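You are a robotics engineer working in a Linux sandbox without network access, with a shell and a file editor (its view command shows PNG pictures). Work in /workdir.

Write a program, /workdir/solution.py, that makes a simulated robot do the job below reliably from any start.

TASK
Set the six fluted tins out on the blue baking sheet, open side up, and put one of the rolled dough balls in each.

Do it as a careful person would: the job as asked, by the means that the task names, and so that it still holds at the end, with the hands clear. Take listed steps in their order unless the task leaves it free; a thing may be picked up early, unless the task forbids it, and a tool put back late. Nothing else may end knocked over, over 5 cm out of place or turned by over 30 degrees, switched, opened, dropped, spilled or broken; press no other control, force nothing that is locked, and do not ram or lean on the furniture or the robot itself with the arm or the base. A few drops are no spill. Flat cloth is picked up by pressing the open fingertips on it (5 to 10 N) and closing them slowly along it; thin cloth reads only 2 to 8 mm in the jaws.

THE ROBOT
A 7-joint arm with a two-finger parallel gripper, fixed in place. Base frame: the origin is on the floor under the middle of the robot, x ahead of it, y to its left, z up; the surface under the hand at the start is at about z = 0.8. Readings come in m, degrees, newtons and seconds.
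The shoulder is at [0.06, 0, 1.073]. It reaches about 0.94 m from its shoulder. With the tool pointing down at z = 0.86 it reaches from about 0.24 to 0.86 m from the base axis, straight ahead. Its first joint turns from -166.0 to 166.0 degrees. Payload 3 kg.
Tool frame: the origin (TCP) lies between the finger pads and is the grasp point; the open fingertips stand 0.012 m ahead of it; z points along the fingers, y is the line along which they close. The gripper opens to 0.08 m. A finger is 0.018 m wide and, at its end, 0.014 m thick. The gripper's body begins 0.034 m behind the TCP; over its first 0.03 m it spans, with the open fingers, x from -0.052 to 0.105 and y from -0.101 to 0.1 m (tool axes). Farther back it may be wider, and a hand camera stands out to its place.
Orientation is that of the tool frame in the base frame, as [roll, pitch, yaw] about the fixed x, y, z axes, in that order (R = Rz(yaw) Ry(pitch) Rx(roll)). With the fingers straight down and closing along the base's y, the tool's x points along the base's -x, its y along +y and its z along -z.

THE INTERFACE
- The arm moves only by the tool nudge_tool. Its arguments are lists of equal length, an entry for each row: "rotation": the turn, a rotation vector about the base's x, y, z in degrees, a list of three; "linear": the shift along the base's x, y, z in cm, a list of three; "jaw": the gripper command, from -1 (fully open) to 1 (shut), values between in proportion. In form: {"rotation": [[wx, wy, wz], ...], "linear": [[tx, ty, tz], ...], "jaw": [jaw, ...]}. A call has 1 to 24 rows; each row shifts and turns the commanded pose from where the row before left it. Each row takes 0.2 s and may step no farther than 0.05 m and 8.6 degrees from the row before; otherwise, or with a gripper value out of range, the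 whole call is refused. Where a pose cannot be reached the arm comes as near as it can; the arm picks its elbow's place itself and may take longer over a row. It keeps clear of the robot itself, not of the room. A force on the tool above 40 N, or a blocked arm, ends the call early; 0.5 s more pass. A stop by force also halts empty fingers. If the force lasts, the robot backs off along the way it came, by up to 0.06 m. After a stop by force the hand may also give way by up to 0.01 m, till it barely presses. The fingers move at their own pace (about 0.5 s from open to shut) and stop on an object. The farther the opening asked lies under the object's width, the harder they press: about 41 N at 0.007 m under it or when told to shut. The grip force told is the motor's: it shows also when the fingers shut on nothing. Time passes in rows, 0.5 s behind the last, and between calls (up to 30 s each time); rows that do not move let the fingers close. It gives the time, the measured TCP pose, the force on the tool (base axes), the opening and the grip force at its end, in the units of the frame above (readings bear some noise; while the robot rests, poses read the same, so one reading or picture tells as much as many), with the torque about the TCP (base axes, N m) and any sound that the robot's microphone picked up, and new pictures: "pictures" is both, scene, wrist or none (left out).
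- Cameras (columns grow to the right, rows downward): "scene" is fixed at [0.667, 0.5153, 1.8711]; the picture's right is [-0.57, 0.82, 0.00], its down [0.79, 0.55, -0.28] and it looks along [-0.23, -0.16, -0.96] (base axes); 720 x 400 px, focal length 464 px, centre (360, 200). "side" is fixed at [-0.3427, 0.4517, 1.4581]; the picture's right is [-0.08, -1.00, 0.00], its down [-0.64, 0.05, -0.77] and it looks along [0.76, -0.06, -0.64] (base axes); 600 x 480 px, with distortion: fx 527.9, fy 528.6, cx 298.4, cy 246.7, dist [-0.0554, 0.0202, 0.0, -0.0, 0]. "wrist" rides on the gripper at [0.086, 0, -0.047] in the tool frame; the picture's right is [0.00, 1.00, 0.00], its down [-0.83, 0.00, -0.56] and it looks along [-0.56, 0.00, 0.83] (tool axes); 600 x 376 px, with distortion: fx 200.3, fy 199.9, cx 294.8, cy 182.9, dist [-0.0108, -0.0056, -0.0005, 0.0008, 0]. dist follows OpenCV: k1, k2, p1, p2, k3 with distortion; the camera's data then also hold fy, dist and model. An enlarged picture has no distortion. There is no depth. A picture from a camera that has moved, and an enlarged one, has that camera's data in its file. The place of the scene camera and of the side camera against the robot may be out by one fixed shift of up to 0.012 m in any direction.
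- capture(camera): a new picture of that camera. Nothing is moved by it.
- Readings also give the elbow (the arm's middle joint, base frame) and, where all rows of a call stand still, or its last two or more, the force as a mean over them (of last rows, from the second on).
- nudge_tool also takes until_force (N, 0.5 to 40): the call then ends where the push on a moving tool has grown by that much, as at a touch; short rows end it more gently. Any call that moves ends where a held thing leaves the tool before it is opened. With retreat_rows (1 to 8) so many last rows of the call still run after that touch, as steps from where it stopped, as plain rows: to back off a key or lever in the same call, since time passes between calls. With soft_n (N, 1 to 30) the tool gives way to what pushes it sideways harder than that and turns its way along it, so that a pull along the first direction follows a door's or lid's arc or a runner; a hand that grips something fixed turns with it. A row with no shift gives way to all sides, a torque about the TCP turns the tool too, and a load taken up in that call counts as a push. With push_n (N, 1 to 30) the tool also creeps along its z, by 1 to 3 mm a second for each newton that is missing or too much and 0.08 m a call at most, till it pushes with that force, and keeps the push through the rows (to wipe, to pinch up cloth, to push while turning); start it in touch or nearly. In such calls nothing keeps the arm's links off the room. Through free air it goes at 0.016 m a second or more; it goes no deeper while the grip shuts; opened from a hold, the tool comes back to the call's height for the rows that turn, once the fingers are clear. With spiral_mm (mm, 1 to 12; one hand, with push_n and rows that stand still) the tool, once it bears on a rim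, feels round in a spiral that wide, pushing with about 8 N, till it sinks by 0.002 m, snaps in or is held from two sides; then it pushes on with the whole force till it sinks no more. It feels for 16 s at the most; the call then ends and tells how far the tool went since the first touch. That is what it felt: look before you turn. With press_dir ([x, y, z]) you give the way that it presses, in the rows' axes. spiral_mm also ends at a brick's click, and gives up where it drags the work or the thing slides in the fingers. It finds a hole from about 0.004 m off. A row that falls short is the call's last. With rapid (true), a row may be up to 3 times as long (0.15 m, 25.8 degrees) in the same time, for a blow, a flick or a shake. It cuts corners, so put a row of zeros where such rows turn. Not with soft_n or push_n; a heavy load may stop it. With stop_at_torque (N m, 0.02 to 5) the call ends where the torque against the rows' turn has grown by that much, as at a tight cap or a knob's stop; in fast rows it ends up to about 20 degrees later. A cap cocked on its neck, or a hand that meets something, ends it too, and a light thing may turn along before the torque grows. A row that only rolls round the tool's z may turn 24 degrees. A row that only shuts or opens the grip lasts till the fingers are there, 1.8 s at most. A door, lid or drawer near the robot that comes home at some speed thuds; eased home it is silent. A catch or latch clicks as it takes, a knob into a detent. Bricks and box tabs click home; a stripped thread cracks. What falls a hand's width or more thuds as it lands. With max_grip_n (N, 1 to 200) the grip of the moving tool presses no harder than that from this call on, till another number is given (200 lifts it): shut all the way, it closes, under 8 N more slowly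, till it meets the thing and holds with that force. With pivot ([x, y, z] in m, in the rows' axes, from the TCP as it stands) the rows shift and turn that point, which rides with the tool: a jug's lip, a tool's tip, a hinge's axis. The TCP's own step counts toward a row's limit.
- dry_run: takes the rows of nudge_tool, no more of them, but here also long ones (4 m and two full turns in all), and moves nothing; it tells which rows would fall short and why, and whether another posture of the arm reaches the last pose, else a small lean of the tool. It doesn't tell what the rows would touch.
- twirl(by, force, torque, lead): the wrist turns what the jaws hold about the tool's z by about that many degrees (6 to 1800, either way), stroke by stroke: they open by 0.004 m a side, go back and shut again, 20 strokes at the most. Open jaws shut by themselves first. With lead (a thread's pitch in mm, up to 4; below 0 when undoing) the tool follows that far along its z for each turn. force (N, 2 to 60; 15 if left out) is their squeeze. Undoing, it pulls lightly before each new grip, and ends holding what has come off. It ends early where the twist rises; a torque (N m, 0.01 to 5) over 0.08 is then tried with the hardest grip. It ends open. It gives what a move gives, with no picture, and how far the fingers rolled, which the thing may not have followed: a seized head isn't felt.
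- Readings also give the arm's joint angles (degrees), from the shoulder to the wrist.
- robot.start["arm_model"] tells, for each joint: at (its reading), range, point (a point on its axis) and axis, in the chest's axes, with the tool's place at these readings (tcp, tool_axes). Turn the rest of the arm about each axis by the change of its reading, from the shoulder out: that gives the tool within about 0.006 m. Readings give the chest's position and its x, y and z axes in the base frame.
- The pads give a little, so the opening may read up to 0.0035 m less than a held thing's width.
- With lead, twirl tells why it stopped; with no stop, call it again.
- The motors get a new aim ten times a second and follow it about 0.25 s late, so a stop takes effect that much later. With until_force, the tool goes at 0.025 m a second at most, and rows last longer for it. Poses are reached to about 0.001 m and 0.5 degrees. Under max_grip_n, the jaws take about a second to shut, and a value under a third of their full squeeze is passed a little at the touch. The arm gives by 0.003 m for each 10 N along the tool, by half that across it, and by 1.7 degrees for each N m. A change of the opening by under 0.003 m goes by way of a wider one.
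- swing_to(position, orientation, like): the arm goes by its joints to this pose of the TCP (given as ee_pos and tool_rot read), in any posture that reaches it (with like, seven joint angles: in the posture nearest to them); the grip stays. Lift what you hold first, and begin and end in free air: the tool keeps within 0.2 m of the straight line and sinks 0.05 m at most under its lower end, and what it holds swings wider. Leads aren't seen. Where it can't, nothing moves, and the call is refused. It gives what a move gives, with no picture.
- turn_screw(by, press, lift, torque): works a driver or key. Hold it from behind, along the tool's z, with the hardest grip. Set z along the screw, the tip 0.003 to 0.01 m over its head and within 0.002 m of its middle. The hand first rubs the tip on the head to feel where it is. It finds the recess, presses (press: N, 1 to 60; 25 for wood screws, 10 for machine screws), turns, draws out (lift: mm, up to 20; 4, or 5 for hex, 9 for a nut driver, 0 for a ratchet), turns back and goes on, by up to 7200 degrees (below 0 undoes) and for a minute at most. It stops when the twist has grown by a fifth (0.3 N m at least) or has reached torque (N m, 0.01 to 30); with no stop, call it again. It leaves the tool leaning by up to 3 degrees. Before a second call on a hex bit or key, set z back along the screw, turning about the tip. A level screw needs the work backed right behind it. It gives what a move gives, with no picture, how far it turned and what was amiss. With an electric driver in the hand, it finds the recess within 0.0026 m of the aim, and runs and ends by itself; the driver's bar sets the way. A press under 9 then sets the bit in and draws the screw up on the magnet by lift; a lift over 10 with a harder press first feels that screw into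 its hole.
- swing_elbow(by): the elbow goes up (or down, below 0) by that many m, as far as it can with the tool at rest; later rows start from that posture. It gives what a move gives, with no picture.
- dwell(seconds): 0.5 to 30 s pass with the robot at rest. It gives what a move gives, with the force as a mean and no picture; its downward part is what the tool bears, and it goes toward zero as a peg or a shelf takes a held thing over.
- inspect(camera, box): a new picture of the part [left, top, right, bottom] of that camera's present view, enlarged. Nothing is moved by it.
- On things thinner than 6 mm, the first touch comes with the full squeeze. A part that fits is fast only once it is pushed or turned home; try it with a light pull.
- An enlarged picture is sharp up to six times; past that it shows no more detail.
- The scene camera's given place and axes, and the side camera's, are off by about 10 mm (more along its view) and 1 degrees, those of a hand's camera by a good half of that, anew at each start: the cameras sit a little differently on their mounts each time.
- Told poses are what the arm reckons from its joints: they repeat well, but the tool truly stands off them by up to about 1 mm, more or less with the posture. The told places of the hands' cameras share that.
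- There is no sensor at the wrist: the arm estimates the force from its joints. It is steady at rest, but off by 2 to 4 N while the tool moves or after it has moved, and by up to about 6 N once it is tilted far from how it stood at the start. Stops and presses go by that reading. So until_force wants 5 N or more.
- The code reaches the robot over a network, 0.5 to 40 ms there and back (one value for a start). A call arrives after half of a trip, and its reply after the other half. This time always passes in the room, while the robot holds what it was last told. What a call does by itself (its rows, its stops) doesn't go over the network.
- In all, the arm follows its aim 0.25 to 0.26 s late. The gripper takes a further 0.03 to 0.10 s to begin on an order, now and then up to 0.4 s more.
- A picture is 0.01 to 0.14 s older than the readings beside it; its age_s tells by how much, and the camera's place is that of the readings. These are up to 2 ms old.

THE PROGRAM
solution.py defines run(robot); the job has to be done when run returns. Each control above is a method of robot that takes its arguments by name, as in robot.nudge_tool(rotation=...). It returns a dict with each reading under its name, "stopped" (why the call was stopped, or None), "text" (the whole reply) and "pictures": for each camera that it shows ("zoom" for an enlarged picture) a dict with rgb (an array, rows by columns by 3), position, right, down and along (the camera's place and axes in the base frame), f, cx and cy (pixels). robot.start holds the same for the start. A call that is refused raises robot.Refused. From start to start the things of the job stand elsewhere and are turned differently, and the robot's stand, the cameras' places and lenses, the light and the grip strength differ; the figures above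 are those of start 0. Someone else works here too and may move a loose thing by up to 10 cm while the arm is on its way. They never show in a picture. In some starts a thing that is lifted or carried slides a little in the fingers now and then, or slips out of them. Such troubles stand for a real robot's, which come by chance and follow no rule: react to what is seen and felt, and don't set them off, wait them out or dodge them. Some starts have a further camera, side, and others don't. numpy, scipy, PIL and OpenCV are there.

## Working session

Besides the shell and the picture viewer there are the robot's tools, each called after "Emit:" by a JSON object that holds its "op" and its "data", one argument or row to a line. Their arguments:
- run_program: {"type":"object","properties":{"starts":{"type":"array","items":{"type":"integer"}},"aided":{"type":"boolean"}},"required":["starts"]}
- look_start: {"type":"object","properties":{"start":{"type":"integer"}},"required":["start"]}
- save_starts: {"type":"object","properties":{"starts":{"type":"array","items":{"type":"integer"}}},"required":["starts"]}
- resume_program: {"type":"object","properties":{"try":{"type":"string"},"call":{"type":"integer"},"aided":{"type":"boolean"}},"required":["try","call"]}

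Start 0 reads:
t: 0.0
ee_pos: [0.4572, 0.3229, 1.1078]
tool_rot: [180.0, 0.0, -179.9]
contact_force: [0.0, 0.0, 0.0]
torque: [0.0, 0.0, 0.0]
width: 0.08
finger_force: 0.0
joint angles: [38.1, -7.7, 1.0, 121.9, 0.1, 65.7, 38.9]
elbow: [0.0899, 0.0258, 1.3971]
chest position: [0.0001, 0.0001, 1.0729]
chest axes: [[1.0, 0.0, 0.0], [0.0, 1.0, 0.0], [0.0, 0.0, 1.0]]
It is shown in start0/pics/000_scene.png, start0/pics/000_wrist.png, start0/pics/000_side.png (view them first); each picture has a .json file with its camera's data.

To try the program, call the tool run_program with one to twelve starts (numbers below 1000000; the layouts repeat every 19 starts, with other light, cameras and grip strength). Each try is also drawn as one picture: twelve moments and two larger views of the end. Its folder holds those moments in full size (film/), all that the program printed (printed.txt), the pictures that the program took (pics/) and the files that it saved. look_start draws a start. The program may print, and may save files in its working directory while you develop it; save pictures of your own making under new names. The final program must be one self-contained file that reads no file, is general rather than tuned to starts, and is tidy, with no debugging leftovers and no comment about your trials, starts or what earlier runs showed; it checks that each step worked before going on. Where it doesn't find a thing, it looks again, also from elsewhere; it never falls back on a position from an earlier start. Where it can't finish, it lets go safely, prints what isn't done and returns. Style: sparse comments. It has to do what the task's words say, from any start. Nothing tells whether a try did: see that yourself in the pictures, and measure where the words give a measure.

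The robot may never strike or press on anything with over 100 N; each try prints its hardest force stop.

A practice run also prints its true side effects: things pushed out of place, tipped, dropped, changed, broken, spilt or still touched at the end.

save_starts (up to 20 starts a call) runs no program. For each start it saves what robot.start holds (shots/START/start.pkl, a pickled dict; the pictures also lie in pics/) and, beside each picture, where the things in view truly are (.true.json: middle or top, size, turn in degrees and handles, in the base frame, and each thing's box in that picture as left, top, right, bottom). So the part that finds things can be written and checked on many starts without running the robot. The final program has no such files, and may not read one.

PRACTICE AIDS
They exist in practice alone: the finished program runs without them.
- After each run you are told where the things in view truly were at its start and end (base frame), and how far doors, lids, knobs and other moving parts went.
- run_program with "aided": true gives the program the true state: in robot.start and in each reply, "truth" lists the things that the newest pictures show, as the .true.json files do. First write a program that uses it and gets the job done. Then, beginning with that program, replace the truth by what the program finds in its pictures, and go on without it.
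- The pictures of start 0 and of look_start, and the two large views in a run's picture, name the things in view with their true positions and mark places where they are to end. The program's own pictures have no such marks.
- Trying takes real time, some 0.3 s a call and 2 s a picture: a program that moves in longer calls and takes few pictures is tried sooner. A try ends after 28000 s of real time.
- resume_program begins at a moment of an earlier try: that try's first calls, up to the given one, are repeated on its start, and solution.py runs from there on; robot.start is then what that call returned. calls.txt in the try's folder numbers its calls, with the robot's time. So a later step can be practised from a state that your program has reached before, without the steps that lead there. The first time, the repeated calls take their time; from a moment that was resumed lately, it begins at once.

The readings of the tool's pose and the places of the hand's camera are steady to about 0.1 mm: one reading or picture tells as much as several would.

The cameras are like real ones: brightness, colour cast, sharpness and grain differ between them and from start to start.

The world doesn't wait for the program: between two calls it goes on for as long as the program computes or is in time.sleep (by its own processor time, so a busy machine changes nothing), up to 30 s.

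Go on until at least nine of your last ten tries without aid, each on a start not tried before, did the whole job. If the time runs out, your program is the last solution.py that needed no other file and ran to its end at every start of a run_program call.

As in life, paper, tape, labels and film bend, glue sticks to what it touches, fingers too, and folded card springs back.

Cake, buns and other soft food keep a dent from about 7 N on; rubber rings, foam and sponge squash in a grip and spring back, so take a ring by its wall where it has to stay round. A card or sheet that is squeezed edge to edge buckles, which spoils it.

```bash
cd /workdir; ls -laR . | head -50; cat start0/pics/*.json; nproc; free -g; python3 -c "import cv2, scipy, numpy; print(cv2.__version__, scipy.__version__, numpy.__version__)"
```

```text
.:
total 16
drwxr-xr-x  4 agent agent 4096 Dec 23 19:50 .
drwxr-xr-x 22 root  root  4096 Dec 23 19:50 ..
drwxr-xr-x  2 agent agent 4096 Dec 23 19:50 pics
drwxr-xr-x  3 agent agent 4096 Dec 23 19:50 start0

./pics:
total 8
drwxr-xr-x 2 agent agent 4096 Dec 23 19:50 .
drwxr-xr-x 4 agent agent 4096 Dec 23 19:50 ..

./start0:
total 12
drwxr-xr-x 3 agent agent 4096 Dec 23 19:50 .
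drwxr-xr-x 4 agent agent 4096 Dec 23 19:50 ..
drwxr-xr-x 2 agent agent 4096 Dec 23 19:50 pics

./start0/pics:
total 1152
drwxr-xr-x 2 agent agent   4096 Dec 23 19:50 .
drwxr-xr-x 3 agent agent   4096 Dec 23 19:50 ..
-rw-r--r-- 1 agent agent    196 Jan  1  1970 000_scene.json
-rw-r--r-- 1 agent agent 408984 Jan  1  1970 000_scene.png
-rw-r--r-- 1 agent agent    273 Jan  1  1970 000_side.json
-rw-r--r-- 1 agent agent 433094 Jan  1  1970 000_side.png
-rw-r--r-- 1 agent agent    277 Jan  1  1970 000_wrist.json
-rw-r--r-- 1 agent agent 315355 Jan  1  1970 000_wrist.png
{"position": [0.667, 0.5153, 1.8711], "right": [-0.5707, 0.8211, 0.0], "down": [0.7877, 0.5475, -0.2826], "along": [-0.232, -0.1613, -0.9592], "f": 463.7, "cx": 360.0, "cy": 200.0, "age_s": 0.022}{"position": [-0.3427, 0.4517, 1.4581], "right": [-0.0791, -0.9969, 0.0], "down": [-0.6404, 0.0508, -0.7663], "along": [0.7639, -0.0606, -0.6424], "f": 527.9, "cx": 298.4, "cy": 246.7, "fy": 528.6, "dist": [-0.0554, 0.0202, 0.0, -0.0, 0], "model": "radial", "age_s": 0.034}{"position": [0.3718, 0.3223, 1.1547], "right": [-0.0025, 1.0, -0.0029], "down": [0.8259, 0.0038, 0.5638], "along": [0.5638, -0.0011, -0.8259], "f": 200.3, "cx": 294.8, "cy": 182.9, "fy": 199.9, "dist": [-0.0108, -0.0056, -0.0005, 0.0008, 0], "model": "radial", "age_s": 0.026}2
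               total        used        free      shared  buff/cache   available
Mem:               3           0           3           0           0           3
Swap:              0           0           0
4.12.0 1.16.1 2.3.5
```

View /workdir/start0/pics/000_scene.png

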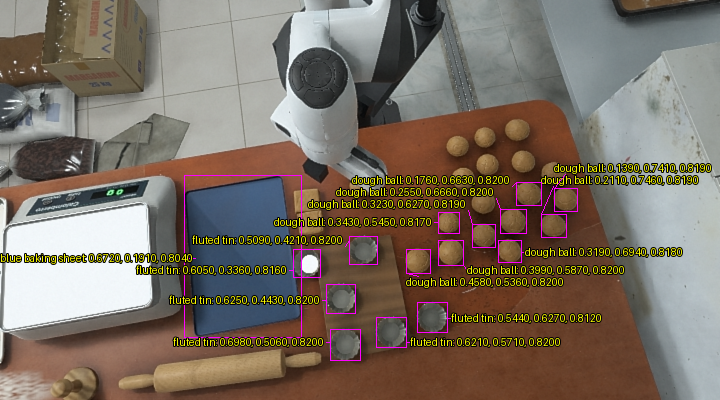

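View /workdir/start0/pics/000_wrist.png

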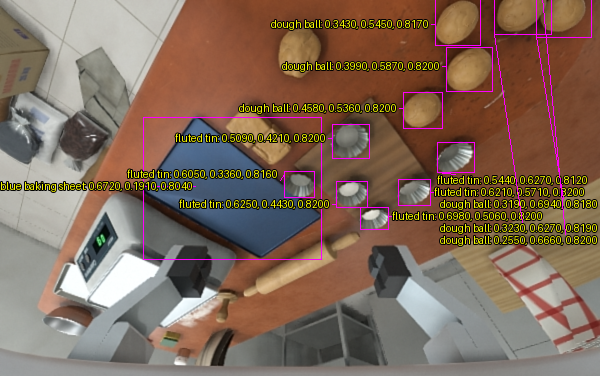

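View /workdir/start0/pics/000_side.png

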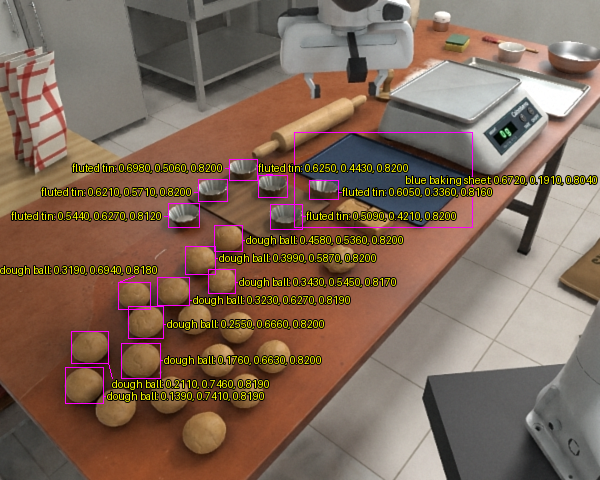

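Emit:
{"op": "save_starts", "data": {
  "starts": [0,1,2,3,4,5,6,7,8,9,10,11,12,13,14,15,16,17,18]
}}

```text
shots/0: start.pkl, pics/000_scene.true.json, pics/000_wrist.true.json, pics/000_side.true.json
shots/1: start.pkl, pics/000_scene.true.json, pics/000_wrist.true.json, pics/000_side.true.json
shots/2: start.pkl, pics/000_scene.true.json, pics/000_wrist.true.json, pics/000_side.true.json
shots/3: start.pkl, pics/000_scene.true.json, pics/000_wrist.true.json, pics/000_side.true.json
shots/4: start.pkl, pics/000_scene.true.json, pics/000_wrist.true.json, pics/000_side.true.json
shots/5: start.pkl, pics/000_scene.true.json, pics/000_wrist.true.json, pics/000_side.true.json
shots/6: start.pkl, pics/000_scene.true.json, pics/000_wrist.true.json, pics/000_side.true.json
shots/7: start.pkl, pics/000_scene.true.json, pics/000_wrist.true.json, pics/000_side.true.json
shots/8: start.pkl, pics/000_scene.true.json, pics/000_wrist.true.json, pics/000_side.true.json
shots/9: start.pkl, pics/000_scene.true.json, pics/000_wrist.true.json, pics/000_side.true.json
shots/10: start.pkl, pics/000_scene.true.json, pics/000_wrist.true.json, pics/000_side.true.json
shots/11: start.pkl, pics/000_scene.true.json, pics/000_wrist.true.json, pics/000_side.true.json
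shots/12: start.pkl, pics/000_scene.true.json, pics/000_wrist.true.json, pics/000_side.true.json
shots/13: start.pkl, pics/000_scene.true.json, pics/000_wrist.true.json, pics/000_side.true.json
shots/14: start.pkl, pics/000_scene.true.json, pics/000_wrist.true.json, pics/000_side.true.json
shots/15: start.pkl, pics/000_scene.true.json, pics/000_wrist.true.json, pics/000_side.true.json
shots/16: start.pkl, pics/000_scene.true.json, pics/000_wrist.true.json, pics/000_side.true.json
shots/17: start.pkl, pics/000_scene.true.json, pics/000_wrist.true.json, pics/000_side.true.json
shots/18: start.pkl, pics/000_scene.true.json, pics/000_wrist.true.json, pics/000_side.true.json
```

```bash
cd /workdir; ls shots/0 shots/0/pics; cat shots/0/pics/000_scene.true.json; echo; python3 -c "
import pickle
d=pickle.load(open('shots/0/start.pkl','rb'))
for k,v in d.items():
    if k=='pictures':
        for c,p in v.items():
            print(c,{kk:(vv.shape if kk=='rgb' else vv) for kk,vv in p.items()})
    else: print(k,v)
"
```

```text
shots/0:
pics
start.pkl

shots/0/pics:
000_scene.json
000_scene.png
000_scene.true.json
000_side.json
000_side.png
000_side.true.json
000_wrist.json
000_wrist.png
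000_wrist.true.json
{"time_s": 0.0, "things": [{"name": "blue baking sheet", "centre": [0.672, 0.191, 0.804], "size": [0.235, 0.34, 0.009], "yaw": -45.0, "tilt": 0, "foot_top_z": [0.8, 0.809], "box": [184, 175, 301, 337]}, {"name": "fluted tin", "centre": [0.544, 0.627, 0.812], "size": [0.062, 0.062, 0.023], "yaw": -129.0, "tilt": 0, "foot_top_z": [0.8, 0.823], "box": [417, 302, 447, 332]}, {"name": "fluted tin", "centre": [0.605, 0.336, 0.816], "size": [0.062, 0.062, 0.023], "yaw": 158.0, "tilt": 13, "foot_top_z": [0.796, 0.836], "box": [293, 249, 320, 277]}, {"name": "fluted tin", "centre": [0.509, 0.421, 0.82], "size": [0.062, 0.062, 0.023], "yaw": 163.0, "tilt": 0, "foot_top_z": [0.808, 0.831], "box": [349, 236, 377, 264]}, {"name": "fluted tin", "centre": [0.625, 0.443, 0.82], "size": [0.062, 0.062, 0.023], "yaw": -45.0, "tilt": 0, "foot_top_z": [0.808, 0.831], "box": [326, 284, 355, 313]}, {"name": "fluted tin", "centre": [0.621, 0.571, 0.82], "size": [0.062, 0.062, 0.023], "yaw": -45.0, "tilt": 0, "foot_top_z": [0.808, 0.831], "box": [376, 317, 406, 347]}, {"name": "fluted tin", "centre": [0.698, 0.506, 0.82], "size": [0.062, 0.062, 0.023], "yaw": 134.0, "tilt": 0, "foot_top_z": [0.808, 0.831], "box": [330, 329, 360, 360]}, {"name": "dough ball", "centre": [0.319, 0.694, 0.818], "corners": [[0.339, 0.711, 0.815], [0.312, 0.718, 0.818], [0.3, 0.677, 0.814], [0.335, 0.675, 0.814]], "top_z": 0.837, "box": [498, 240, 521, 262]}, {"name": "dough ball", "centre": [0.323, 0.627, 0.819], "corners": [[0.333, 0.653, 0.814], [0.302, 0.642, 0.819], [0.308, 0.606, 0.819], [0.344, 0.614, 0.819]], "top_z": 0.838, "box": [472, 224, 495, 247]}, {"name": "dough ball", "centre": [0.399, 0.587, 0.82], "corners": [[0.421, 0.604, 0.816], [0.382, 0.608, 0.816], [0.38, 0.564, 0.821], [0.42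, 0.569, 0.821]], "top_z": 0.841, "box": [438, 240, 463, 265]}, {"name": "dough ball", "centre": [0.458, 0.536, 0.82], "corners": [[0.461, 0.562, 0.815], [0.432, 0.545, 0.82], [0.448, 0.511, 0.82], [0.483, 0.526, 0.82]], "top_z": 0.84, "box": [406, 249, 430, 273]}, {"name": "dough ball", "centre": [0.211, 0.746, 0.819], "corners": [[0.237, 0.744, 0.814], [0.203, 0.772, 0.815], [0.187, 0.739, 0.815], [0.209, 0.72, 0.815]], "top_z": 0.838, "box": [541, 214, 566, 237]}, {"name": "dough ball", "centre": [0.255, 0.666, 0.82], "corners": [[0.271, 0.689, 0.82], [0.233, 0.682, 0.82], [0.241, 0.643, 0.82], [0.279, 0.651, 0.821]], "top_z": 0.84, "box": [500, 209, 526, 233]}, {"name": "dough ball", "centre": [0.343, 0.545, 0.817], "corners": [[0.363, 0.556, 0.818], [0.332, 0.567, 0.817], [0.319, 0.54, 0.813], [0.353, 0.524, 0.817]], "top_z": 0.835, "box": [438, 212, 459, 233]}, {"name": "dough ball", "centre": [0.139, 0.741, 0.819], "corners": [[0.157, 0.759, 0.819], [0.118, 0.754, 0.814], [0.121, 0.721, 0.819], [0.161, 0.727, 0.815]], "top_z": 0.839, "box": [554, 188, 577, 211]}, {"name": "dough ball", "centre": [0.176, 0.663, 0.82], "corners": [[0.201, 0.675, 0.821], [0.171, 0.691, 0.816], [0.151, 0.657, 0.815], [0.189, 0.638, 0.821]], "top_z": 0.841, "box": [516, 182, 541, 205]}]}
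stopped None
text t: 0.0
ee_pos: [0.4572, 0.3229, 1.1078]
tool_rot: [180.0, 0.0, -179.9]
contact_force: [0.0, 0.0, 0.0]
torque: [0.0, 0.0, 0.0]
width: 0.08
finger_force: 0.0
joint angles: [38.1, -7.7, 1.0, 121.9, 0.1, 65.7, 38.9]
elbow: [0.0899, 0.0258, 1.3971]
chest position: [0.0001, 0.0001, 1.0729]
chest axes: [[1.0, 0.0, 0.0], [0.0, 1.0, 0.0], [0.0, 0.0, 1.0]]
t 0.0
ee_pos [0.4572, 0.3229, 1.1078]
tool_rot [180.0, 0.0, -179.9]
contact_force [0.0, 0.0, 0.0]
torque [0.0, 0.0, 0.0]
width 0.08
finger_force 0.0
joint angles [38.1, -7.7, 1.0, 121.9, 0.1, 65.7, 38.9]
elbow [0.0899, 0.0258, 1.3971]
chest position [0.0001, 0.0001, 1.0729]
chest axes [[1.0, 0.0, 0.0], [0.0, 1.0, 0.0], [0.0, 0.0, 1.0]]
scene {'position': array([0.667 , 0.5153, 1.8711]), 'right': array([-0.5707,  0.8211,  0.    ]), 'down': array([ 0.7877,  0.5475, -0.2826]), 'along': array([-0.232 , -0.1613, -0.9592]), 'f': 463.7, 'cx': 360.0, 'cy': 200.0, 'age_s': 0.022, 'rgb': (400, 720, 3)}
wrist {'position': array([0.3718, 0.3223, 1.1547]), 'right': array([-0.0025,  1.    , -0.0029]), 'down': array([0.8259, 0.0038, 0.5638]), 'along': array([ 0.5638, -0.0011, -0.8259]), 'f': 200.3, 'cx': 294.8, 'cy': 182.9, 'fy': 199.9, 'dist': array([-0.0108, -0.0056, -0.0005,  0.0008,  0.    ]), 'model': 'radial', 'age_s': 0.026, 'rgb': (376, 600, 3)}
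side {'position': array([-0.3427,  0.4517,  1.4581]), 'right': array([-0.0791, -0.9969,  0.    ]), 'down': array([-0.6404,  0.0508, -0.7663]), 'along': array([ 0.7639, -0.0606, -0.6424]), 'f': 527.9, 'cx': 298.4, 'cy': 246.7, 'fy': 528.6, 'dist': array([-0.0554,  0.0202,  0.    , -0.    ,  0.    ]), 'model': 'radial', 'age_s': 0.034, 'rgb': (480, 600, 3)}
arm_model {'at': [38.08, -7.65, 0.98, 121.89, 0.1, 65.74, 38.91], 'range': [[-164.0, 164.0], [-99.0, 99.0], [-164.0, 164.0], [6.0, 174.0], [-164.0, 164.0], [-33.0, 179.0], [-209.0, 119.0]], 'point': [[0.06, 0.0, 0.0], [0.06, 0.0, 0.0], [0.0269, -0.026, 0.3132], [0.0904, 0.0256, 0.3242], [0.3887, 0.2674, 0.2417], [0.3887, 0.2674, 0.2417], [0.4571, 0.3228, 0.1347]], 'axis': [[0.0, 0.0, 1.0], [-0.6168, 0.7871, 0.0], [-0.1048, -0.0821, 0.9911], [-0.6301, 0.7765, -0.0023], [0.7086, 0.5738, -0.4106], [-0.6295, 0.777, -0.0006], [0.0006, -0.0003, -1.0]], 'slides': [False, False, False, False, False, False, False], 'tcp': [0.4572, 0.3228, 0.0347], 'tool_axes': [[-1.0, -0.0019, -0.0006], [-0.0019, 1.0, -0.0003], [0.0006, -0.0003, -1.0]]}
```

```bash
cd /workdir; mkdir -p tmp; cat > mont.py <<'E'
import cv2, numpy as np, sys
def mont(ims, cols, labels=None):
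    h=max(i.shape[0] for i in ims); w=max(i.shape[1] for i in ims)
    rows=(len(ims)+cols-1)//cols
    M=np.zeros((rows*h,cols*w,3),np.uint8)
    for k,i in enumerate(ims):
        r,c=divmod(k,cols)
        i=i.copy()
        if labels: cv2.putText(i,str(labels[k]),(4,16),0,0.55,(0,255,255),2)
        M[r*h:r*h+i.shape[0],c*w:c*w+i.shape[1]]=i
    return M
E
python3 -c "
import pickle,cv2
from mont import mont
for a,(lo,hi) in enumerate([(0,6),(6,12),(12,19)]):
    ims=[pickle.load(open(f'shots/{s}/start.pkl','rb'))['pictures']['scene']['rgb'][:,:,::-1] for s in range(lo,hi)]
    cv2.imwrite(f'tmp/scene{a}.png',mont(ims,2,list(range(lo,hi))))
"
```

```text
(no output)
```

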